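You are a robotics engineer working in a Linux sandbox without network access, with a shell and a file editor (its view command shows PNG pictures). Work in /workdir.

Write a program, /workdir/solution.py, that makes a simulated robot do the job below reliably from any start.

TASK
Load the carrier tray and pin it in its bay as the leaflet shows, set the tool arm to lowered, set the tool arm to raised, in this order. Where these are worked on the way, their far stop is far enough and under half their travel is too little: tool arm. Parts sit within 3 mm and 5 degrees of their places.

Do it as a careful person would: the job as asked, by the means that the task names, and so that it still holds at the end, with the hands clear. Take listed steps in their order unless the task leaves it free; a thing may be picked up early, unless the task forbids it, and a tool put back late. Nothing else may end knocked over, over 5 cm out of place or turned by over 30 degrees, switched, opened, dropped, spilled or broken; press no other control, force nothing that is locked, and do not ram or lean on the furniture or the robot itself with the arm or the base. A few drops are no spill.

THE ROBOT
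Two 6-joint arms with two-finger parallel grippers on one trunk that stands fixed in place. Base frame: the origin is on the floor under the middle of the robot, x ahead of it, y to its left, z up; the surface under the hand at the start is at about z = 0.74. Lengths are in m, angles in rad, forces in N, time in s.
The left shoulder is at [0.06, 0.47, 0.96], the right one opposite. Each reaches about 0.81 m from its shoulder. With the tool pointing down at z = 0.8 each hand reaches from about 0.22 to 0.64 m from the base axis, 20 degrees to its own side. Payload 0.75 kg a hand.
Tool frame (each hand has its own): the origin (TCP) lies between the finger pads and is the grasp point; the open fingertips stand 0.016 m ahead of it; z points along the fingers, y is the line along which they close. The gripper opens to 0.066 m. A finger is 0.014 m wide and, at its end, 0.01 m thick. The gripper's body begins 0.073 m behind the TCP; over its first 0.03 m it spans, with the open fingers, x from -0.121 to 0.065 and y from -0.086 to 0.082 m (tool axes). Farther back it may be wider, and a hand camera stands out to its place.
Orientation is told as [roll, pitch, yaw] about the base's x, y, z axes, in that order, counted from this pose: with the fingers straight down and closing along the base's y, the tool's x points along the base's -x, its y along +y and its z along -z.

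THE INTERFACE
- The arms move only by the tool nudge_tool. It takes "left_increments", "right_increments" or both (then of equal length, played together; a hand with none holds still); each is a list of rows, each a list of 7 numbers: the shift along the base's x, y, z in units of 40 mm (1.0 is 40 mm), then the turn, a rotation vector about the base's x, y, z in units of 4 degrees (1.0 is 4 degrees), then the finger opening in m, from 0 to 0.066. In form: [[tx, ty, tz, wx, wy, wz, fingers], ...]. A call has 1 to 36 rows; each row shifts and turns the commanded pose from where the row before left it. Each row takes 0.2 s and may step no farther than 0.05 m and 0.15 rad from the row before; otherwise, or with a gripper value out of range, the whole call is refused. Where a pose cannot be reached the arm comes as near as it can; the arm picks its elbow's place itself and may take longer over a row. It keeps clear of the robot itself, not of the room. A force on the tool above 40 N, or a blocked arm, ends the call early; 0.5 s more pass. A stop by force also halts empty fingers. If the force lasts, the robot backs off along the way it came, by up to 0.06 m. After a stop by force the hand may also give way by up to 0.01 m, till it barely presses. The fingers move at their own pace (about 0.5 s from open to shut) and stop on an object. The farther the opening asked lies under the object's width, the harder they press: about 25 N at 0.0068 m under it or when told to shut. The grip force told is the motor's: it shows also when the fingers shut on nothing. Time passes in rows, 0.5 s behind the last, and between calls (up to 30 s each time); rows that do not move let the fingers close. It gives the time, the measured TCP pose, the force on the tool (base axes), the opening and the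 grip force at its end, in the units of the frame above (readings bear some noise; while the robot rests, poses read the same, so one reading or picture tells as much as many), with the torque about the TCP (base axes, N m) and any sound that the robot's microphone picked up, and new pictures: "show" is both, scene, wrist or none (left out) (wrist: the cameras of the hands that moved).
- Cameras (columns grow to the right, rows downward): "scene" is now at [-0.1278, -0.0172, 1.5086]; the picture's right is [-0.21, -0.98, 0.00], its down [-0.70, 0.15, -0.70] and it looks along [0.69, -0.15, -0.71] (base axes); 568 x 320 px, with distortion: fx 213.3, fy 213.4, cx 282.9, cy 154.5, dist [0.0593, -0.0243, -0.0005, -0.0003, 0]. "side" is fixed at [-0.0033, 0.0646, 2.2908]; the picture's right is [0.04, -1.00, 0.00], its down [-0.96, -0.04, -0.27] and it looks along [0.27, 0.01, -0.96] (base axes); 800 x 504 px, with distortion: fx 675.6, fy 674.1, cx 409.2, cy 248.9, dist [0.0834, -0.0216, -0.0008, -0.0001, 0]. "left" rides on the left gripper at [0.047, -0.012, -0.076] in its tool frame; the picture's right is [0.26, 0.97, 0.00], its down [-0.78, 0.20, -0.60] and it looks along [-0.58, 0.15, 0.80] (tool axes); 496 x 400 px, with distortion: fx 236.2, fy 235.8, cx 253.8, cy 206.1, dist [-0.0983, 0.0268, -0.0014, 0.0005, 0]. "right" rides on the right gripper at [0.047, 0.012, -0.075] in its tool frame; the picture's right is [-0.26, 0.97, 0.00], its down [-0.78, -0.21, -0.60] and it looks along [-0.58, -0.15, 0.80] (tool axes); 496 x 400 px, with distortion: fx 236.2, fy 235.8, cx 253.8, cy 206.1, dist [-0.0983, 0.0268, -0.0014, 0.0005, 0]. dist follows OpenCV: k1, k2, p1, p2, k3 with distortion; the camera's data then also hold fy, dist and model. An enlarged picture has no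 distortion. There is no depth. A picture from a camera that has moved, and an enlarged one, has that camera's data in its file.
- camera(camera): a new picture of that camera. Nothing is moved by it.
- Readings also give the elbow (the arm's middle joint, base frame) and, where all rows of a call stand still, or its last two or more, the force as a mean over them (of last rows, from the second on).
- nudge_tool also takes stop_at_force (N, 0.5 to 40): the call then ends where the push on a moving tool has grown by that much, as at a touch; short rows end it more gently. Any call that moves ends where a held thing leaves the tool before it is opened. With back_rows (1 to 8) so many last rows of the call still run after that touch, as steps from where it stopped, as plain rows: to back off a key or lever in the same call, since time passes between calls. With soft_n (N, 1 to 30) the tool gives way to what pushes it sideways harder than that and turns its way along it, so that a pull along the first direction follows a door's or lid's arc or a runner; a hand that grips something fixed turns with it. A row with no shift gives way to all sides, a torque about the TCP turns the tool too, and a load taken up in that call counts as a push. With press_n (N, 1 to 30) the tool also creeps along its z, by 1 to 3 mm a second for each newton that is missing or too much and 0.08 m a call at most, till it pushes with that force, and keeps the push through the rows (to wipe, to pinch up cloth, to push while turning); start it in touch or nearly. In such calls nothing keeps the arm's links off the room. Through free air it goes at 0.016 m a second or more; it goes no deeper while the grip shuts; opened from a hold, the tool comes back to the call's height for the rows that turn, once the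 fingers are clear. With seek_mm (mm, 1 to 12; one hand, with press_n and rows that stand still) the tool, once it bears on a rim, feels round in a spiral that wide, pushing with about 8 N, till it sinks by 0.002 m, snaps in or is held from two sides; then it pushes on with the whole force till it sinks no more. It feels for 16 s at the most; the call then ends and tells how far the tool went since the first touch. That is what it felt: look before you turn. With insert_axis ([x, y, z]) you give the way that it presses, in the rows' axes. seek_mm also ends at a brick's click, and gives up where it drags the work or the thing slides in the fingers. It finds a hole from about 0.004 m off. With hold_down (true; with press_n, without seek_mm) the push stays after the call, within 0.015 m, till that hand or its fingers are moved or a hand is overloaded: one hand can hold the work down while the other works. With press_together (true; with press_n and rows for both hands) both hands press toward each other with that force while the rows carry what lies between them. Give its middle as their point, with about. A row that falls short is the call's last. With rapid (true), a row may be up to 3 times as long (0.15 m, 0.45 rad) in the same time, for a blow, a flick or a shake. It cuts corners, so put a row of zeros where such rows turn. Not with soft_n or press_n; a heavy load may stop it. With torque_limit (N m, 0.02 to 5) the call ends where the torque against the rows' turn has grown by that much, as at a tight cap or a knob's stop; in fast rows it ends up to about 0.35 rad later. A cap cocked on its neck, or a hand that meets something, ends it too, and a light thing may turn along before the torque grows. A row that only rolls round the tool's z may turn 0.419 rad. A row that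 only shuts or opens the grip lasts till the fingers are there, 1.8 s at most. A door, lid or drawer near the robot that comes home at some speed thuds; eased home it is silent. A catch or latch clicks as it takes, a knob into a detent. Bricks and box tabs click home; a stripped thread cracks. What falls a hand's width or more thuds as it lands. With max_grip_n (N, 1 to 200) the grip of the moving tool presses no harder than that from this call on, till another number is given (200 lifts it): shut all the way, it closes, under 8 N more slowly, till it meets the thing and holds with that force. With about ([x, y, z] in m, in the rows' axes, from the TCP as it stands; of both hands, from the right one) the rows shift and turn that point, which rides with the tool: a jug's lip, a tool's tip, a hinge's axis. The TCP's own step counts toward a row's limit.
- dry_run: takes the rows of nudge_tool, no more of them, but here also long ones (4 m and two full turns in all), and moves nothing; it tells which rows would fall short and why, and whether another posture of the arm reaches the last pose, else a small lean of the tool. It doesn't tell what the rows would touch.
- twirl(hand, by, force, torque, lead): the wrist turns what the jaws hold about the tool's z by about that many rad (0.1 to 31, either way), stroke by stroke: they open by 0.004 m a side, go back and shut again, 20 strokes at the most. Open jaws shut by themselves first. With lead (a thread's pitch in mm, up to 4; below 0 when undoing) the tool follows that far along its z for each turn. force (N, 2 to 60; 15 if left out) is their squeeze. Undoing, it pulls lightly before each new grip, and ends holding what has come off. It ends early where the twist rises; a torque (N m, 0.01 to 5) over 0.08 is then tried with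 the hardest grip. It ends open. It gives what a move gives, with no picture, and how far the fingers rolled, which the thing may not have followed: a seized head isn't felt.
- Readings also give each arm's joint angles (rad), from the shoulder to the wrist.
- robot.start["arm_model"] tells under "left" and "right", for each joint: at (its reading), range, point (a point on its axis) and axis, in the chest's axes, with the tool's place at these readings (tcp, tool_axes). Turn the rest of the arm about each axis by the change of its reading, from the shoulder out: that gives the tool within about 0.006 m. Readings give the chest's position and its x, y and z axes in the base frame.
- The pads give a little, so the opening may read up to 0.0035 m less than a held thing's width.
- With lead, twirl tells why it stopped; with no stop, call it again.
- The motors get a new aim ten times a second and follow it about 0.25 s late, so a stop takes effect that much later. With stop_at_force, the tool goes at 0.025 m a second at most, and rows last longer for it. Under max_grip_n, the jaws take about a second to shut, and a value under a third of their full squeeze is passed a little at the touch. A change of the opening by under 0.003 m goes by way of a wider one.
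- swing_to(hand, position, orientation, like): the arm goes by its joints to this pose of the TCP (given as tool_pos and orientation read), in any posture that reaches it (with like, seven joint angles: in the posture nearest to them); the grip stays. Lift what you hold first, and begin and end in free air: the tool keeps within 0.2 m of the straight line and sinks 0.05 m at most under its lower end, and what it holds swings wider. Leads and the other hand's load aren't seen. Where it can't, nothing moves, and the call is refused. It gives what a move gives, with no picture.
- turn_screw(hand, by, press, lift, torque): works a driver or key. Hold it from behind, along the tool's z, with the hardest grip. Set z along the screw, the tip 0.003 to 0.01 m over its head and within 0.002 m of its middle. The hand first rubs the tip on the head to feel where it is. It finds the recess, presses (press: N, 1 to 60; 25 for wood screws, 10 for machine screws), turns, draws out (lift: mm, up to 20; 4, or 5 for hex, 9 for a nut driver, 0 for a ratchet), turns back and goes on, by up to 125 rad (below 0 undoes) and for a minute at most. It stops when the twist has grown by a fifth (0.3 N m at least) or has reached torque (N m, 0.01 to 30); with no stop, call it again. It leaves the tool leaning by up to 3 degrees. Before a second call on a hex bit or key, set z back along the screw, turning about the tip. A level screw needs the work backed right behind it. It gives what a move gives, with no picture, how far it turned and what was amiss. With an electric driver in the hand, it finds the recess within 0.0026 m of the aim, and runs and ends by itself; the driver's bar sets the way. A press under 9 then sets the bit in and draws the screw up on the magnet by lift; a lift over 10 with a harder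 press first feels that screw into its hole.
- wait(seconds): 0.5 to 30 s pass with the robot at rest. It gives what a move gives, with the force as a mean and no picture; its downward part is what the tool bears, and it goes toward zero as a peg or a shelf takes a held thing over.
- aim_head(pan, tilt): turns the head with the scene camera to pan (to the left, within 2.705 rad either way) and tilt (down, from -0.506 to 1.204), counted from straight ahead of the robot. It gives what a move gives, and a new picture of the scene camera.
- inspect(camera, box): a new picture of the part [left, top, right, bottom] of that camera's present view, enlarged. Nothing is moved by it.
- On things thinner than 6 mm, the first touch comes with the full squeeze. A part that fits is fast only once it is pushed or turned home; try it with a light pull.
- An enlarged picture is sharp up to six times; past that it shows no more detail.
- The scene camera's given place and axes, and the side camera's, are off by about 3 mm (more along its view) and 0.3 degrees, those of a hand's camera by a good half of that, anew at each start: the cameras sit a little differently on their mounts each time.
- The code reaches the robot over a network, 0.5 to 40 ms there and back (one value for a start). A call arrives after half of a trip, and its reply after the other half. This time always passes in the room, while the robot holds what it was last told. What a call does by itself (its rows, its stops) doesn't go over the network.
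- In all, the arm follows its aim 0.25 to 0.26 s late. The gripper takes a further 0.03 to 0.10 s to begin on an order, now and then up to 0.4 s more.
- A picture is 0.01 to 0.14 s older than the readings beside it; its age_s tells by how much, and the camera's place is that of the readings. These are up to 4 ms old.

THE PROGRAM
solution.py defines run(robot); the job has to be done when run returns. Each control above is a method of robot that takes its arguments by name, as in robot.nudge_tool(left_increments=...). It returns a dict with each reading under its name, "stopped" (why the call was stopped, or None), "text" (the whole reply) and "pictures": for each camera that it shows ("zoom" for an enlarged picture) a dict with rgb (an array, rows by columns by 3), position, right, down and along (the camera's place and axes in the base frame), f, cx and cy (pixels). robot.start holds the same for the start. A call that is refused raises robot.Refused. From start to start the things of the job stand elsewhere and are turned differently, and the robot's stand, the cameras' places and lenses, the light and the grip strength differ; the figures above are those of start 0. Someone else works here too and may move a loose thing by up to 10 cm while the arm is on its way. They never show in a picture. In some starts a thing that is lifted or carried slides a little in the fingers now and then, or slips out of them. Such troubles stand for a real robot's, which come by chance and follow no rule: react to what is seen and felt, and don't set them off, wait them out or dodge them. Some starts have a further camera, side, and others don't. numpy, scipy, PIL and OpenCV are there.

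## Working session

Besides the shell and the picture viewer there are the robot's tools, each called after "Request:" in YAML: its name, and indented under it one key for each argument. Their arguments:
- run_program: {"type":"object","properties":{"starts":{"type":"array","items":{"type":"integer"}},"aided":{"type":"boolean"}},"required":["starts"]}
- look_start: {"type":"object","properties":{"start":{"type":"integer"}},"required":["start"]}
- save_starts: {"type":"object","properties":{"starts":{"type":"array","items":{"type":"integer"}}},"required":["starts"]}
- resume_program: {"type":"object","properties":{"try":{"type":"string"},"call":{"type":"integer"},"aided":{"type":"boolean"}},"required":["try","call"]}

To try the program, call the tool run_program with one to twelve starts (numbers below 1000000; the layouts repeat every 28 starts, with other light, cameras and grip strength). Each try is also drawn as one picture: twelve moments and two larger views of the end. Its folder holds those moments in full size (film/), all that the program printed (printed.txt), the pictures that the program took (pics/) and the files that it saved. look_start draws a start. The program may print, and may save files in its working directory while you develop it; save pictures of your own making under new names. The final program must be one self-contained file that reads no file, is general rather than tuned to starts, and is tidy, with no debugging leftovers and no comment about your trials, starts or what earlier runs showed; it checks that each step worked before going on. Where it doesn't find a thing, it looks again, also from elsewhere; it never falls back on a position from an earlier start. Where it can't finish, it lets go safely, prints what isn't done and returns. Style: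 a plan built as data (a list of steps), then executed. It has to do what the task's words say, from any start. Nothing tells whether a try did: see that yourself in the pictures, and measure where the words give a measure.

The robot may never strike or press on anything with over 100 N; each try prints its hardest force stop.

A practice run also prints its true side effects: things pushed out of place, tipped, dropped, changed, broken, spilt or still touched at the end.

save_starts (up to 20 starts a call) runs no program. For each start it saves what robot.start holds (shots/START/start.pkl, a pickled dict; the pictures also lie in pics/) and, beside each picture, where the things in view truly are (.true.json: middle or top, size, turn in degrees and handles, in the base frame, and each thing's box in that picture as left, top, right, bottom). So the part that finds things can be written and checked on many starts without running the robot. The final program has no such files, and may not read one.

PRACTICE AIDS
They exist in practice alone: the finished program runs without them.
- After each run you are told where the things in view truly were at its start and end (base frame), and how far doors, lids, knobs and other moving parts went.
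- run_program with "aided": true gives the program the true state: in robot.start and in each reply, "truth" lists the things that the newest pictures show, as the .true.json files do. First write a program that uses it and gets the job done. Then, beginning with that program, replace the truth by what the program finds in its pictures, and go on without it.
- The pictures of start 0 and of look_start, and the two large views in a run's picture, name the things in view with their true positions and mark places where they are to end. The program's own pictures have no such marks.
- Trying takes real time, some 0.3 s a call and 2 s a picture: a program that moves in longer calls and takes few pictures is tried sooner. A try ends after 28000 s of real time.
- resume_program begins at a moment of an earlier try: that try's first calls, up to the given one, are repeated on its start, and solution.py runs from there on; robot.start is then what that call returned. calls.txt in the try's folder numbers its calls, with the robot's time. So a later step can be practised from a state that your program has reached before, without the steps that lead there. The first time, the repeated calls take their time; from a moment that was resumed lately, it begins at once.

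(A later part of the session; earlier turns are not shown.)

```bash
cd /workdir; ls; wc -l src/*; cat runs/028_start120/dev.txt | tail -60
```

```text
__pycache__
a.txt
b.txt
bg
bun.py
coilfit.pkl
dev.sh
devwrap.py
dv.py
e1.py
e2.py
e3.py
e4.py
e5.py
ed.py
exp1.py
exp2.py
exp_common.py
exp_hand.py
hooks.py
kin.py
layouts.pkl
ld.py
lib.py
lib_old.py
m1.txt
m2.txt
mk.sh
mklay.py
mock.py
mont.py
o1.txt
o2.txt
o3.txt
ov.py
p.sh
pics
q.sh
rect.py
runs
sh.py
shapefit.py
shots
sight_014_start0.pkl
sight_014_start1.pkl
solution.py
src
src_023
src_026
src_bak_016
start0
t1.py
t10.py
t11.py
t12.py
t13.py
t14.py
t15.py
t16.py
t17.py
t18.py
t19.py
t2.py
t20.py
t21.py
t22.py
t23.py
t24.py
t25.py
t26.py
t27.py
t28.py
t29.py
t3.py
t30.py
t31.py
t32.py
t33.py
t34.py
t35.py
t36.py
t37.py
t38.py
t39.py
t4.py
t40.py
t41.py
t42.py
t43.py
t44.py
t45.py
t46.py
t5.py
t50.py
t51.py
t52.py
t53.py
t54.py
t55.py
t6.py
t7.py
t8.py
t9.py
top.py
trayviews.pkl
watchdog.py
    96 src/a_head.py
   201 src/b_shapes.py
   174 src/c_vision.py
   230 src/d_arm.py
   317 src/e_room.py
   394 src/f_know.py
   679 src/g_job.py
  2091 total
[254 934s]   grip 0.022 gap 22.1
[255 935s]     go miss [ 4.  -0.7  4.1] [-0.  -0.7 -0. ] F [-0.9  1.6 -5.2]
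[256 936s]     tray 0.81 0.18 moved [-0.1 0.3 -0.1|-0.1 -0.0 -0.2]
[256 937s]     measure red coil 0.76 0.83 moved [0.7 -0.3 1.3|0.5 -0.3 0.4]
[256 937s] STEP load coil 6 6
[256 959s]   hop blue coil left relay 7.3 from [432.8 -55.4 749.3|0.5 0.7 -179.4] to [294.2 39.8 750.0|0.0 0.0 120.0] lean 65 w 0.0065 gc 1.83
[259 975s]   parts [('pin', 0.66, 'c', [401, 103, 760], 90), ('red', 0.74, 'cs', [421, 330, 781], 0), ('blu', 0.79, 'cs', [478, 379, 781], 0), ('bla', 0.82, 'cs', [482, 335, 781], 0), ('bla', 0.82, 'cs', [417, 374, 781], 0), ('red', 0.81, 'cs', [357, 368, 781], 0), ('blu', 0.81, 'c', [424, -56, 779], 0)]
[260 976s]     go miss [ 0.6 -1.1 -1.1] [-0.1 -0.3 -0.1] F [-6.1  7.7  3.8]
[261 978s]     measure blue coil 0.77 1.0 moved [-0.1 -0.8 0.1|0.1 -0.1 -0.5]
[262 979s]     go miss [0.7 0.1 0.9] [-0.3 -0.   0.2] F [-6.8  7.3  4.2]
[263 979s]   grip 0.0 gap 5.6
[264 980s]     go miss [-1.   1.3 -5.7] [0.4 0.4 0.2] F [ 8.1 -7.1 -7.3]
[265 982s]     hold 0.72 0.85 moved [-0.9 0.3 0.5|0.3 0.1 0.3] vs grasp [0.2 -0.1 -0.4|0.2 0.1 0.1]
[267 988s]     hold 0.79 0.85 moved [0.2 -0.1 0.0|-0.1 -0.1 0.4] vs grasp [0.3 -0.2 -0.4|0.0 -0.0 0.5]
[268 989s]     go miss [ 1.4 -0.3  1.3] [ 0.1 -0.4 -0.3] F [-6.2  6.2  3.4]
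[269 990s]     approach miss [-0.7  0.3  0.6] joints [ 1.  -3.8  4.1 -1.9 -1.4  2.8]
[270 991s]     go miss [ 0.9 -0.7  0.7] [-0.3 -0.4 -0.1] F [-6.1  5.6  4.2]
[272 992s]   grip 0.022 gap 22.3
[273 993s]     go miss [-1.3 -0.1  0.3] [ 0.2 -0.  -0.4] F [-11.6   7.3   3.1]
[273 993s] STEP load coil 6 6
[273 995s]   hop blue coil left final 1.9 from [294.8 39.3 750.0|0.0 0.0 120.0] to [352.7 323.0 751.4|-0.3 0.1 5.4] lean 15 w 0.0065 gc 0.17
[275 1005s]   parts [('pin', 0.66, 'c', [401, 103, 760], 90), ('red', 0.74, 'cs', [421, 330, 781], 0), ('blu', 0.79, 'cs', [478, 379, 781], 0), ('bla', 0.82, 'cs', [482, 335, 781], 0), ('bla', 0.82, 'cs', [417, 374, 781], 0), ('red', 0.81, 'cs', [357, 368, 781], 0), ('blu', 0.84, 'c', [290, 46, 778], 1)]
[276 1006s]     go miss [0.9 0.3 0.2] [-0.2 -0.  -0.2] F [ 1.1 -2.3  3.6]
[277 1007s]     measure blue coil 0.75 1.0 moved [0.7 -0.5 2.0|-0.4 -0.4 -0.3]
[278 1008s]     go miss [-0.6  0.4 -0.2] [-0.2 -0.   0. ] F [ 1.5 -1.7  3. ]
[279 1009s]   grip 0.0 gap 5.4
[280 1010s]     go miss [-0.9 -0.   2. ] [-0.1  0.2  0.4] F [-1.3  1.8 -6.4]
[281 1012s]     hold 0.77 0.79 moved [0.6 0.5 -0.7|0.2 0.2 0.2] vs grasp [0.1 -0.2 -0.2|0.1 0.0 0.1]
[284 1021s]     hold 0.76 0.79 moved [-0.1 -0.0 -0.2|-0.1 0.2 0.3] vs grasp [-0.1 -0.3 -0.4|-0.0 0.2 0.4]
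[284 1021s]     tray 0.85 0.61 moved [-0.1 -0.4 0.9|0.4 0.2 -0.0] load in tray [-59.0 -21.3 57.5|-0.1 -0.4 0.8]
[285 1022s]     go miss [ 0.  -0.5  0.7] [ 0.1 -0.1 -0.2] F [ 1.7 -0.7  4. ]
[286 1024s]     hold 0.74 0.78 moved [0.4 -0.1 0.7|-0.0 -0.2 0.1] vs grasp [0.3 -0.4 0.3|-0.1 0.0 0.5]
[286 1024s]     tray 0.82 0.19 moved [0.2 0.5 0.1|-0.1 -0.6 -0.1] load in tray [-60.3 -23.1 33.9|0.1 0.3 -0.1]
[287 1025s]     approach miss [ 0.8  0.6 -1. ] joints [-4.4  1.7  0.7  2.5 -5.5 -1.7]
[288 1026s]     approach miss [ 0.6 -0.1  0.2] joints [-1.4 -2.9  2.8  0.5 -7.1 -0.7]
[289 1027s]     approach miss [ 1.1 -0.4  0.4] joints [-0.  -0.7 -1.  -1.8 -3.  -0.7]
[290 1029s]     hold 0.72 0.78 moved [-0.2 -0.1 0.1|0.0 0.0 0.1] vs grasp [0.2 -0.5 0.4|-0.0 0.1 0.6]
[290 1029s]     tray 0.8 0.18 moved [-0.1 -0.0 -0.0|-0.0 0.0 0.0] load in tray [-59.8 -22.8 29.3|-0.0 -0.2 -0.0]
[291 1030s]     approach miss [-0.3 -0.1 -0.8] joints [ 0.7  2.7 -0.8 -0.1  0.8 -3.4]
[292 1031s]     go miss [ 0.4 -0.3 -1.2] [-0.  -0.1  0.3] F [ 1.3 -0.6  3.3]
[293 1032s]     go miss [-0.1  0.8  1.1] [0.2 0.  0.1] F [-0.2  0.2  8.7]
[295 1034s]   grip 0.022 gap 21.9
[296 1035s]     go miss [ 1.1 -1.6  2.1] [ 0.1 -0.2 -0.1] F [ 0.2  2.4 -4.6]
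[297 1036s]     tray 0.75 0.31 moved [0.1 0.4 -0.1|0.0 0.3 -0.1]
[297 1036s]     measure blue coil 0.77 0.83 moved [0.3 0.2 0.3|0.2 -0.3 0.1]
[297 1036s] STEP clear the tray's way 6
[297 1039s] TROUBLE there is no way to get at what lies in the tray's way
[297 1039s] STEP survey the bench 6
[300 1048s]   tray [411.3 350.8 740.0|0.0 0.0 5.1] in bay [-350.9 -92.9 0.0|0.0 0.0 95.0]
[303 1052s]   parts [('pin', 0.66, 'c', [401, 103, 760], 90), ('red', 0.74, 'cs', [421, 329, 782], 0), ('blu', 0.79, 'cs', [478, 379, 782], 0), ('bla', 0.82, 'cs', [482, 335, 782], 0), ('bla', 0.82, 'cs', [417, 373, 782], 0), ('red', 0.81, 'cs', [357, 368, 782], 0), ('blu', 0.84, 'cs', [361, 324, 782], 0)]
[304 1054s]   depth 3.8
[304 1054s] STEP clear the tray's way 5
[304 1060s] TROUBLE there is no way to get at what lies in the tray's way
[304 1060s] STEP survey the bench 6
[306 1067s]   tray [411.3 350.8 740.0|0.0 0.0 5.1] in bay [-350.9 -92.9 0.0|0.0 0.0 95.0]
[309 1071s]   parts [('pin', 0.66, 'c', [401, 103, 760], 90), ('red', 0.74, 'cs', [421, 329, 782], 0), ('blu', 0.79, 'cs', [478, 379, 782], 0), ('bla', 0.82, 'cs', [482, 335, 782], 0), ('bla', 0.82, 'cs', [417, 373, 782], 0), ('red', 0.81, 'cs', [357, 368, 782], 0), ('blu', 0.84, 'cs', [361, 324, 782], 0)]
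[310 1073s]   depth 3.8
[310 1073s] STEP clear the tray's way 4
[310 1078s] TROUBLE there is no way to get at what lies in the tray's way
[310 1078s] END
```

```bash
cd /workdir; cat src/g_job.py
```

```text
# ---------------------------------------------------------------- the job

LIFT, LEAST_LIFT = 0.02, 0.008      # how far a thing is raised when taken
HOVER = 0.045                       # from how high it is put in its place
TRAY_HEIGHTS = (0.04, 0.062)        # of the tray's foot over the bench while it is carried
TRAY_SWAY = 0.012                   # how far it may sag or swing meanwhile
ENTRY = shift(y=-0.135, z=PLATE)    # the tray on the plate before the guides, in the bay's frame
HOME = shift(z=PLATE)
CORRIDOR = blocks((-135, 135, -330, 60, 0, 60))
STROKE = 0.08                       # of the tool arm
IN_HAND = (0.001, 0.0007, 0.002, 0.012, 0.015, 0.012)       # slack of a held thing, in the grip's axes
ASKEW_IN_HAND, SWIVELLED = (0.003, 0.001, 0.003, 0.03, 0.1, 0.03), (0.003, 0.003, 0.003, 0.05, 0.1, 0.1)
UPRIGHT, TOPPLED = (0.004, 0.004, 0.0025, 0.012, 0.012, 0.08), (0.004, 0.004, 0.0025, 0.06, 0.06, 0.08)
ON_BENCH = (0.005, 0.005, 0.002, 0.008, 0.008, 0.04)
ON_RAIL = (0.001, 0.001, 0.01, 0.003, 0.003, 0.003)
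MOST_ACTS = 150


@dataclass
class Hop:
    """One way to move a thing: to its place, or to a resting place on the way there."""
    cost: float
    thing: Thing
    arm: Arm
    grasp: Grasp
    goal: np.ndarray
    final: bool


class Job:
    def __init__(self, robot):
        self.room = Room(robot)
        self.arms = self.room.arms
        self.achieved = set()       # steps that leave no trace in the room's state
        self.stops = {}             # the tool arm's depth as it was seen at its stops
        self.blame = Counter()      # for each arm and grasp, a charge for having failed

    # -- moving an arm

    def router(self, arm, opening, load=None, hold=None):
        extra, riders = [], self.room.riders() if load is self.room.tray else []
        for thing in [load] + riders if load else []:
            extra.append(carried(thing.kind.balls, hold @ inverse(load.frame) @ thing.frame))
            extra[-1][:, 3] += TRAY_SWAY * (thing is self.room.tray)
        return Router(arm, self.room.boxes(load, *riders), opening, np.vstack(extra) if extra else ())

    def travel(self, arm, joints, opening=None):
        """Takes an arm through the air to a posture, once the other one is out of the way."""
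        self.withdraw(arm)
        self.route(arm, joints, opening)

    def route(self, arm, joints, opening=None):
        router = self.router(arm, max(arm.gap, opening or 0), arm.load, arm.hold)
        path = router.by_joints(arm.joints, joints)
        if path is None:
            raise Trouble(f"there is no clear way for the {arm.name} arm")
        arm.opening = opening or arm.opening
        arm.follow(router.paced(path, 0.035 if arm.load else 0.05))

    def visit(self, arm, options, merits):
        """Takes an arm, with its fingers wide, to the best of these postures to which there is a way."""
        self.withdraw(arm)
        router = self.router(arm, WIDE)
        for joints in options[np.argsort(-merits)[:12]]:
            if router.by_joints(arm.joints, joints) is not None:
                self.route(arm, joints, WIDE)
                return True
        return False

    def withdraw(self, but=None):
        for arm in self.arms:
            if arm is not but and np.abs(arm.joints - arm.parked).max() > 0.15:
                self.route(arm, arm.parked)

    # -- getting to know the room

    def clear_view(self):
        for arm in self.arms:
            arm.swing(arm.parked)
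        self.achieved.add("clear view")

    def gaze(self, look):
        """Looks with the head turned ahead, and to either side if that doesn't do."""
        self.withdraw()
        for pan in (0.0, 0.3, -0.3):
            self.room.head.aim(pan)
            try:
                return look()
            except Trouble:
                if pan < 0:
                    raise

    def calibrate(self, arm):
        """Looks at landmarks from several postures, to learn how far the arm's readings are off."""
        room = self.room
        room.sightings = [each for each in room.sightings if each.eye is not arm]
        view = self.gaze(room.find_tray)
        near = min((room.tray, room.rack), key=lambda thing: np.linalg.norm(thing.middle - SHOULDER * (1, arm.side, 1)))
        if near is room.tray:
            near = replace(near)        # the tray may be moved later; its sightings stay with this place
            room.note(room.head, room.head.told, near, view.fit(TRAY.shape, near.frame, FREE, NARROW))
        visited, count = [arm.parked], 0
        for thing in (near, near, near, room.bay, near, near, room.bay, near, near, near):
            options = room.viewpoints(arm, thing.middle, (0.24, 0.3))
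            novelty = np.linalg.norm((options[:, None] - np.array(visited)) * (1.5, 1, 1, 1, 1, 0.5), axis=2).min(1)
            if count == 7 or not self.visit(arm, options, (count > 0) * novelty - strain(options)):
                continue
            visited.append(arm.joints)
            view = arm.look().among(room.screens(thing, room.tray if thing.kind is TRAY else thing))
            match = self.seek(view, thing, 0.07 if count < 2 else 0.03, FREE)
            if match.score > 0.55 and match.seen > 0.4:
                room.note(arm, arm.joints, thing, match)
                room.adjust()
                count += 1
                arm.margin = 0.04 / 2 ** count
        misfits = [np.linalg.norm(each.misfit(arm.errors, each.thing.frame)) for each in room.sightings if each.eye is arm]
        if count < 5 or sorted(misfits)[-2] > 6:
            raise Trouble(f"the {arm.name} hand's pictures don't agree with each other")
        arm.margin = 0.0
        self.achieved.add(arm.name)

    @staticmethod
    def seek(view, thing, radius, slack):
        """Finds a large thing in a hand's picture, up to so far from where it is expected."""
        spots = thing.frame[:3, 3] + grid((-radius, radius), (-radius, radius), 0.003)
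        attitudes = spin(EZ, heading(thing.frame) + np.arange(-9, 10, 3) * DEG)
        frames = [thing.frame] + view.search(thing.kind.sketch, attitudes, spots, 2.5, 4, 0.01)
        matches = [view.fit(thing.kind.shape, frame, slack, BROAD) for frame in frames]
        return max(matches, key=lambda match: match.score * match.seen ** 0.3)

    def overlook(self, point, radius, sought=None):
        """Looks at the parts round a point from above, with the nearer hand that can."""
        for arm in sorted(self.arms, key=lambda arm: -arm.side * point[1]):
            options = self.room.viewpoints(arm, point, (0.22, 0.27))
            steepness = -arm.camera(options, arm.errors)[:, 2, 2] if len(options) else 0
            if not arm.load and self.visit(arm, options, steepness - strain(options)):
                view = arm.look(point + (radius + 0.03) * corners((-1, -1, -1), (1, 1, 1)))
                return self.room.revise(view, point, radius, sought)

    def survey(self):
        self.gaze(self.room.survey)
        self.tool_arm_depth()
        self.achieved.add("survey")

    def all_found(self):
        room = self.room
        return room.pinned() or not (room.lacking(room.parts) or any(part.doubtful for part in room.parts))

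    def search(self):
        """Looks closer at doubtful parts, and with the hands' cameras all over the bench for missing ones."""
        room = self.room
        for part in [part for part in room.parts if part.doubtful]:
            self.overlook(part.middle, 0.06, part)
            if not room.sighted(part):
                room.voids.append(part.middle)
            room.parts = [other for other in room.parts if other is not part]
        aside = circle(0.06, count=3)[room.surveys % 3]       # another each time, since the fingers hide a part of each view
        for spot in itertools.product((0, 0.2, -0.2, 0.4, -0.4), (0.0, -0.19)):
            if room.lacking(room.parts):
                self.overlook(carry(room.bay.frame, (*np.add(spot, aside), 0.02)), 0.15)
        if room.lacking(room.parts):
            raise Trouble(f"a {room.lacking(room.parts)[0].name} isn't in sight")

    # -- how the job stands

    def tray_in_bay(self):
        return inverse(self.room.bay.frame) @ self.room.tray.frame

    def tray_before_bay(self):
        return self.room.before_bay(self.room.tray.frame)

    def tray_home(self):
        room = self.room
        return room.pinned() or room.tray.off(levelled(room.bay.frame, room.tray.frame[2, 3])) < 0.005

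    def tool_arm_up(self):
        return self.room.tool_arm.off(self.room.bay.frame) < MM

    def in_the_way(self):
        corridor = placed(self.room.bay.frame, CORRIDOR)
        return [part for part in self.room.loose() if clearance(corridor, part.corners[None], 0)[0] < 0.001]

    # -- planning how to move a thing

    def hops(self, costs, thing, grasps, goals, final):
        return [Hop(costs[a, k, g] + self.blame[self.arms[a], grasps[g]], thing, self.arms[a], grasps[g], goals[k], final)
                for a, k, g in np.argwhere(np.isfinite(costs))]

    def direct_hops(self, thing, goals):
        grasps, boxes = [grasp for grasp in thing.kind.grasps if grasp.fine], self.room.obstacles(thing)
        costs = efforts(self.arms, [thing.frame], grasps, LEAST_LIFT, boxes) + efforts(self.arms, goals, grasps, HOVER, boxes)
        return self.hops(costs, thing, grasps, goals, True)

    def relay_hops(self, thing, goals, avoid=()):
        """Ways to a resting place from which the thing is easier to bring to one of the goals."""
        def onward(costs, places):
            fine = costs + [0 if grasp.fine else np.inf for grasp in grasps]
            far = np.linalg.norm(places[:, :3, 3] - goals[0][:3, 3], axis=1)
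            raising = costs + [0 if lean(grasp.frame) > 120 * DEG else np.inf for grasp in grasps]
            detour = 20 * far + np.minimum(10 + fine, 12 + raising).min((0, 2))
            return np.minimum((fine + give).min((0, 2)), detour)

        grasps, places, boxes = thing.kind.grasps, self.room.free_places(thing, avoid), self.room.obstacles(thing)
        take = efforts(self.arms, [thing.frame], grasps, LEAST_LIFT, boxes)
        if not len(places) or not np.isfinite(take).any():
            return []
        easiest = np.argsort(take[:, 0], 1)[:, :14]
        useful = [k for k, grasp in enumerate(grasps) if k in easiest or grasp.fine or abs(lean(grasp.frame) / DEG - 130) < 6]
        grasps, take = [grasps[k] for k in useful], take[..., useful]
        give = efforts(self.arms, goals, grasps, HOVER, boxes).min(1, keepdims=True)
        rough = efforts(self.arms, places, grasps, LIFT)
        places = places[np.argsort((take + rough).min((0, 2)) + onward(rough, places))[:60]]
        rest = efforts(self.arms, places, grasps, LIFT, boxes)
        moved = np.linalg.norm(places[:, :3, 3] - thing.frame[:3, 3], axis=1)
        return self.hops(take + rest + (3 + onward(rest, places) + moved)[:, None], thing, grasps, places, False)

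    @staticmethod
    def tray_way(router, start, goal, hold):
        """The lowest level way for the tray, or None."""
        ways = (router.level(start, levelled(goal, BENCH + height), hold) for height in TRAY_HEIGHTS)
        return next((way for way in ways if way is not None), None)

    def lifted(self, arm, tool, thing):
        """The tool's pose once it has raised a thing, by as much as there is room for."""
        heights = np.linspace(LEAST_LIFT, LIFT, 4)
        tools = pose(np.outer(heights, EZ)) @ tool
        gaps = np.nan_to_num(Router(arm, self.room.obstacles(thing), 0.0).gaps(arm.solve(tools)), nan=-1)
        return tools[np.argmax(np.minimum(gaps, 0.008) + 0.01 * heights)]

    def open_hop(self, hops):
        """The cheapest of the hops for which there is a way to the thing and on with it, or None."""
        failed = []
        for hop in sorted(hops, key=lambda hop: hop.cost):
            arm, grasp, thing, hold = hop.arm, hop.grasp, hop.thing, inverse(hop.grasp.frame)
            if len(failed) > 10 or failed.count((arm, grasp, thing)) > 1:
                continue
            loaded = self.router(arm, grasp.width, thing, hold)
            if thing is self.room.tray:
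                way = self.tray_way(loaded, thing.frame, hop.goal, hold)
            else:
                start = self.lifted(arm, thing.frame @ grasp.frame, thing)
                end = shift(z=HOVER if hop.final else LIFT) @ hop.goal @ grasp.frame
                way = loaded.by_joints(arm.solve(start), arm.solve(end))
            before = arm.solve(thing.frame @ grasp.back())
            if way is not None and self.router(arm, grasp.opening).by_joints(arm.joints, before) is not None:
                return hop
            failed.append((arm, grasp, thing))
        return None

    def choose(self, errands, avoid=()):
        """The best hop for any of these things, each with its goals."""
        direct = [hop for thing, goals in errands for hop in self.direct_hops(thing, goals)]
        hop = self.open_hop([hop for hop in direct if hop.cost < 4.5])
        for thing, goals in errands:
            hop = hop or self.open_hop([hop for hop in direct if hop.thing is thing] + self.relay_hops(thing, goals, avoid))
        if not hop:
            raise Trouble(f"there is no way to get at the {errands[0][0].kind.name}")
        return hop

    # -- measuring with a hand's camera

    def measure(self, view, arm, thing, slack, prior=None):
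        view, prior = view.among(self.room.screens(thing)), thing.frame if prior is None else prior
        rough = view.fit(thing.kind.shape, thing.frame, slack, BROAD, prior, arm.grip_axes).frame
        match = view.settle(thing.kind.shape, [thing.frame, rough], slack, arm.grip_axes, prior)
        if match.score < 0.42:
            raise Trouble(f"the {thing.kind.name} isn't where it was")
        return match.frame

    def measure_part(self, arm, part):
        view = arm.look(part.bounds(1.3))
        if part.snug:
            part.frame = self.measure(view, arm, part, NEAR)
        else:
            part.frame = self.measure(view, arm, part, UPRIGHT if part.upright else TOPPLED, self.room.rested(part))

    def measure_tray(self, view, arm):
        room, tray = self.room, self.room.tray
        held = [solid.at(arm.tool @ arm.hold) for solid in arm.load.kind.shape.solids] if arm.load else []
        view, (prior, slack) = view.among(held + room.screens(tray)), room.tray_rest(tray.frame)
        fit = partial(view.fit, TRAY.shape, slack=slack + ON_BENCH, reaches=BROAD)
        least, rivalry = (0.4, 0.12) if self.tray_before_bay() else (0.55, 0.03)     # in the bay little of it is seen
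        match = fit(tray.frame, prior=prior)
        if match.score < 0.66:
            rivals = [fit(pose(aside) @ prior) for aside in grid((-0.006, 0.007), (-0.006, 0.007), 0.006)]
            match = max(rivals + [match], key=lambda other: other.score + rivalry * (other is match))
        if match.score < least:
            raise Trouble("the tray isn't where it was")
< truncated lines 291-367 >
...me = frame
            self.room.parts.append(thing)
        arm.release(grasp.opening)
        arm.go(arm.tool @ inverse(grasp.frame) @ grasp.back(), pace=0.007)

    def set_down(self, arm, goal):
        """Stands the load on a surface that it hangs over."""
        self.measure_hold(arm.look(), arm)
        self.close_in(arm, *(shift(z=height) @ goal @ inverse(arm.hold) for height in (0.013, 0.006)))
        arm.go(shift(z=goal[2, 3] - 0.001 - (arm.tool @ arm.hold)[2, 3]) @ arm.tool, pace=0.002, learn=False)
        self.let_go(arm, pose((*(arm.tool @ arm.hold)[:2, 3], goal[2, 3]), goal[:3, :3]))

    def insert(self, arm, local, rim):
        """Fits the load into the tray at this pose in the tray's frame; rim is the opening's height in that frame."""
        def tool_for(height):
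            return tray.frame @ shift(z=height - local[2, 3]) @ local @ inverse(arm.hold)

        def look(points=None):
            view = arm.look(points)
            if not self.measure_hold(view, arm):
                raise Trouble(f"the {part.kind.name} can't be made out in the fingers")
            self.measure_tray(view, arm)

        def height():
            return (inverse(tray.frame) @ arm.tool @ arm.hold)[2, 3]

        def lower(goal):
            arm.go(shift(z=goal - height()) @ arm.tool, pace=0.002, learn=False)

        room, part, tray = self.room, arm.load, self.room.tray
        surroundings = carry(local, corners((-0.04, -0.025, 0.01), (0.04, 0.025, 0.065)))
        self.travel(arm, arm.solve(tool_for(local[2, 3] + HOVER)))
        look()
        for _ in range(3):
            arm.go(tool_for(rim + 0.013), tool_for(rim + 0.008), pace=0.006)
            for gap in (0.005, 0.0045):
                look(carry(tray.frame, surroundings))
                arm.approach(tool_for(rim + gap), -0.005 * EZ, carry(arm.hold, part.kind.marks[1:]), 0.0009)
            lower(rim - 0.006)
            if height() > rim - 0.003 and arm.force[2] < 8:     # held up by nothing but the joints' friction
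                lower(rim - 0.011)
            if height() < rim - 0.003:
                break
            lower(rim + 0.01)
        else:
            raise Trouble(f"the {part.kind.name} doesn't go in")
        entered, rest = arm.tool, shift(z=local[2, 3] - 0.001 - height())
        for aside in ((0, 0), *circle(0.002, count=4), *circle(0.0035, count=6 * (part.kind is PIN))):
            arm.go(shift(*aside) @ entered, shift(*aside) @ rest @ entered, pace=0.002, learn=False)
            if height() < local[2, 3] + 0.004:
                break
        self.let_go(arm, tray.frame @ local)
        view = arm.look(carry(tray.frame, surroundings))
        self.measure_tray(view, arm)
        part.frame = self.measure(view, arm, part, SOCKETED)
        if not room.snap(part, local).snug:
            part.score = 0.0        # it is left to the next survey to tell where it is
            raise Trouble(f"the {part.kind.name} doesn't sit right")

    def carry_tray(self, arm, goal):
        arm.go(levelled(arm.load.frame, BENCH + TRAY_HEIGHTS[0]) @ inverse(arm.hold), pace=0.004, learn=False)
        self.measure_hold(arm.look(), arm)
        router = self.router(arm, arm.gap, arm.load, arm.hold)
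        path = self.tray_way(router, arm.tool @ arm.hold, goal, arm.hold)
        if path is None:
            raise Trouble("there is no clear way for the tray")
        arm.go(arm.frames(path[0])[1], pace=0.004, learn=False)
        arm.follow(router.paced(path, 0.014))
        self.set_down(arm, goal)

    def move(self, hop, rim=None):
        """Carries out a hop. Until it has worked, grasps like its own are charged for it."""
        room, arm = self.room, hop.arm
        local, blame = inverse(room.tray.frame) @ hop.goal, self.blame.copy()
        self.blame.update((arm, grasp) for grasp in hop.thing.kind.grasps if apart(grasp.frame, hop.grasp.frame)[1] < 10 * DEG)
        if not self.take(hop):
            return
        self.achieved -= {"check", "lowered", "raised", "finish"}
        if arm.load is room.tray:
            self.carry_tray(arm, hop.goal)
        else:
            arm.go(self.lifted(arm, arm.tool, arm.load), pace=0.005)
            self.measure_hold(arm.look(), arm)
            if hop.final:
                self.insert(arm, local, rim)
            else:
                self.travel(arm, arm.solve(shift(z=LIFT) @ hop.goal @ inverse(arm.hold)))
                self.set_down(arm, hop.goal)
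        self.blame = blame

    # -- the steps

    def load_coil(self):
        room, errands, posts = self.room, [], [(x, 0, 0.022) for x in (-0.02, 0, 0.02)]
        for coil in room.loose():
            others = [box for part in room.parts if part is not coil for box in part.boxes]
            goals = [room.tray.frame @ local for kind, local in room.order if kind is coil.kind]
            goals = [goal for goal in goals if clearance(others, carry(goal, posts), 0) > 0.008]
            if goals:
                errands.append((coil, goals))
        if not errands:
            raise Trouble("no coil is left for the empty pockets")
        self.move(self.choose(errands), TRAY_TOP)

    @staticmethod
    def pin_goals(tray_frame):
        return list(tray_frame @ PINNED @ spin(EZ, np.arange(0, 360, 15) * DEG))

    def clear_corridor(self):
        room = self.room
        avoid = placed(room.bay.frame, blocks((-170, 170, -400, 100, 0, 60), (-600, 0, -400, 100, 0, 60)))
        hop = self.open_hop(self.relay_hops(self.in_the_way()[0], self.pin_goals(room.bay.frame @ HOME), avoid))
        if not hop:
            raise Trouble("there is no way to get at what lies in the tray's way")
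        self.move(hop)

    def bring_tray(self):
        self.move(self.choose([(self.room.tray, [self.room.bay.frame @ ENTRY])]))

    def slide_tray(self):
        room, tray, home = self.room, self.room.tray, self.room.bay.frame @ HOME
        grasps = list(sliding_grasps())
        costs = efforts(self.arms, [tray.frame, home], grasps, 0.0, room.obstacles(tray)).sum(1, keepdims=True)
        hop = min(self.hops(costs, tray, grasps, [home], True), key=lambda hop: hop.cost, default=None)
        if not hop:
            raise Trouble("neither hand can slide the tray")
        if not self.take(hop):
            return
        arm, height = hop.arm, hop.arm.tool[2, 3]
        for depth in (max(self.tray_in_bay()[1, 3], -0.135), -0.07, -0.012, 0.006):
            view = arm.look()
            self.measure_hold(view, arm)
            room.move_tray(arm.tool @ arm.hold)
            match = view.among(room.screens(room.bay)).fit(BAY.shape, room.bay.frame, (0.001,) * 3 + (0.005,) * 3, BROAD[2:])
            goal = (match.frame if match.score > 0.5 else room.bay.frame) @ HOME @ shift(y=depth) @ inverse(arm.hold)
            if depth > self.tray_in_bay()[1, 3] - 0.002:
                arm.go(pose((*goal[:2, 3], height), goal[:3, :3]), pace=0.005, learn=False)
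        self.let_go(arm)
        self.achieved -= {"survey", "lowered", "raised", "finish"}

    def pin_tray(self):
        pin = next(part for part in self.room.parts if part.kind is PIN)
        self.move(self.choose([(pin, self.pin_goals(self.room.tray.frame))]), TONGUE)

    def tool_arm_depth(self):
        """How far the tool arm is down, by the scene camera."""
        room, tool_arm = self.room, self.room.tool_arm
        raised, lowered = room.bay.frame, room.bay.frame @ shift(z=-STROKE)
        view = room.head.look(np.vstack([Thing(HEAD, frame).corners for frame in (raised, lowered)]))
        view = view.among(room.screens(tool_arm))
        matches = [view.fit(HEAD.shape, between(raised, lowered, share), ON_RAIL, BROAD[1:]) for share in np.linspace(0, 1, 9)]
        match = max(matches, key=lambda match: match.score)
        if match.score < 0.45:
            raise Trouble("the tool arm isn't in sight")
        depth = raised[2, 3] - match.frame[2, 3]
        tool_arm.frame = raised @ shift(z=-depth * (depth > 0.006))
        return depth

    def take_handle(self):
        room, tool_arm = self.room, self.room.tool_arm
        self.tool_arm_depth()
        stations = [room.bay.frame @ shift(z=z) for z in (0.008, -STROKE / 2, -STROKE - 0.008)]
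        costs = efforts(self.arms, stations, HEAD.grasps, 0.0, room.boxes(tool_arm)).sum(1, keepdims=True)
        for hop in sorted(self.hops(costs, tool_arm, HEAD.grasps, [tool_arm.frame], True), key=lambda hop: hop.cost):
            arm, grasp = hop.arm, hop.grasp
            if clearance(tool_arm.boxes[1:], *arm.balls(arm.solve(tool_arm.frame @ grasp.frame), grasp.opening)) > 0.005:
                break
        else:
            raise Trouble("neither hand can work the tool arm")
        self.blame[arm, grasp] += 2
        self.travel(arm, arm.solve(tool_arm.frame @ grasp.back()), grasp.opening)
        match = arm.look().among(room.screens(tool_arm)).fit(HEAD.shape, tool_arm.frame, (0.004,) * 3 + (0.01,) * 3, BROAD)
        frame = match.frame if match.score > 0.5 else tool_arm.frame
        tool_arm.frame = levelled(room.bay.frame, (carry(frame, HEAD.shape.middle) - HEAD.shape.middle)[2])
        self.close_in(arm, frame @ grasp.back(), frame @ grasp.frame)
        self.clasp(arm, grasp, tool_arm)
        return arm

    def set_tool_arm(self, name, depth):
        room = self.room
        arm = next((arm for arm in self.arms if arm.load is room.tool_arm), None) or self.take_handle()
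        sense = 1 if depth else -1

        def push(beyond, pace):
            before = arm.tool[2, 3]
            arm.go(room.bay.frame @ shift(z=-depth - sense * beyond) @ inverse(arm.hold), pace=pace, learn=False)
            return sense * (before - arm.tool[2, 3])

        push(-0.004, 0.006)
        push(0.006, 0.0015)
        stalled = any(push(beyond, 0.0015) < 0.001 for beyond in (0.011, 0.016, 0.021))
        self.stops[name] = self.tool_arm_depth()
        if not stalled or sense * (depth - self.stops[name]) > 0.008:
            raise Trouble(f"the tool arm doesn't come to its stop; it is {self.stops[name] / MM:.0f} mm down")
        self.achieved.add(name)

    def leave_handle(self):
        for arm in self.arms:
            if arm.load is self.room.tool_arm:
                self.let_go(arm)
        self.survey()

    def make_headroom(self):
        self.set_tool_arm("raised", 0.0)
        self.leave_handle()

    def finish(self):
        self.leave_handle()
        if self.tool_arm_depth() > self.stops["raised"] + 0.003:
            self.achieved.discard("raised")
        if len(self.room.seated()) < len(POCKETS):
            raise Trouble("not all coils are seen in their pockets")
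        self.achieved.add("finish")

    def check_load(self):
        self.survey()
        self.achieved.add("check")

    def free_hands(self):
        """Stands a part that is still in a hand on a free place."""
        for arm in self.arms:
            if arm.load:
                arm.load.frame, grasp = arm.tool @ arm.hold, replace(arm.grasp, frame=inverse(arm.hold))
                places = self.room.free_places(arm.load, ())
                costs = efforts([arm], places, [grasp], LIFT, self.room.boxes())[0, :, 0]
                if not np.isfinite(costs).any():
                    raise Trouble(f"there is no place for the {arm.load.kind.name}")
                self.travel(arm, arm.solve(shift(z=LIFT) @ places[costs.argmin()] @ grasp.frame))
                self.set_down(arm, places[costs.argmin()])

    def recover(self):
        """Gets the hands out of whatever they were at, so that the room can be looked at afresh."""
        room = self.room
        self.achieved -= {"survey", "finish"}
        for arm in [arm for arm in self.arms if arm.load]:
            arm.read(arm.robot.wait(seconds=0.5))
            frame = arm.tool @ arm.hold
            if arm.load is room.tray and arm.gap > SHUT:
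                arm.go(shift(z=room.under_tray(frame).max() - frame[2, 3]) @ arm.tool, pace=0.003, learn=False)
            if arm.gap <= SHUT:
                arm.load = None
            if arm.load in (room.tray, room.tool_arm):
                self.let_go(arm)
            elif frame[2, 3] < BENCH + 0.04:
                arm.go(shift(z=LIFT) @ arm.tool, pace=0.005, learn=False)

    def give_up(self):
        if self.room.tray:
            self.recover()
            self.free_hands()
            self.withdraw()


@dataclass
class Step:
    name: str
    act: Callable
    done: Callable
    patience: int = 6       # how often it may fail


def plan(job):
    room = job.room

    def achieved(name):
        return lambda: name in job.achieved

    def loaded(count):
        return lambda: len(room.seated()) >= count or job.tray_home()

    return [
        Step("move the arms out of the camera's way", job.clear_view, achieved("clear view")),
        Step("find the bay", partial(job.gaze, room.find_fixtures), lambda: room.bay and room.rack, 2),
        Step("read the leaflet", partial(job.gaze, room.read_leaflet), lambda: room.order, 2),
        *(Step(f"calibrate the {arm.name} arm", partial(job.calibrate, arm), achieved(arm.name), 4) for arm in job.arms),
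        Step("survey the bench", job.survey, achieved("survey")),
        Step("free the hands", job.free_hands, lambda: all(arm.load in (None, room.tool_arm) for arm in job.arms)),
        Step("find all parts", job.search, job.all_found, 3),
        *(Step(f"load coil {count}", job.load_coil, loaded(count)) for count in range(1, len(POCKETS) + 1)),
        Step("clear the tray's way", job.clear_corridor, lambda: job.tray_home() or not job.in_the_way()),
        Step("bring the tray to the bay", job.bring_tray, job.tray_before_bay),
        Step("check the load", job.check_load, lambda: "check" in job.achieved or job.tray_home()),
        Step("make room under the tool arm", job.make_headroom, lambda: job.tray_home() or job.tool_arm_up(), 3),
        Step("slide the tray home", job.slide_tray, job.tray_home),
        Step("pin the tray", job.pin_tray, room.pinned),
        Step("lower the tool arm", partial(job.set_tool_arm, "lowered", STROKE), achieved("lowered"), 4),
        Step("raise the tool arm", partial(job.set_tool_arm, "raised", 0.0), achieved("raised"), 4),
        Step("withdraw and check", job.finish, achieved("finish"), 2),
    ]


def run(robot):
    def attempt(name, act):
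        try:
            act()
        except (Trouble, robot.Refused) as trouble:
            print(f"{name}: {trouble}")
            return False
        return True

    job = Job(robot)
    steps = plan(job)
    for _ in range(MOST_ACTS):
        step = next((step for step in steps if not step.done()), None)
        if step is None:
            return
        if not step.patience:
            break
        if not attempt(step.name, step.act):
            step.patience -= 1
            attempt("get clear", job.recover)
    attempt("let go", job.give_up)
    print("Not done:", ", ".join(later.name for later in steps[steps.index(step):]))
```

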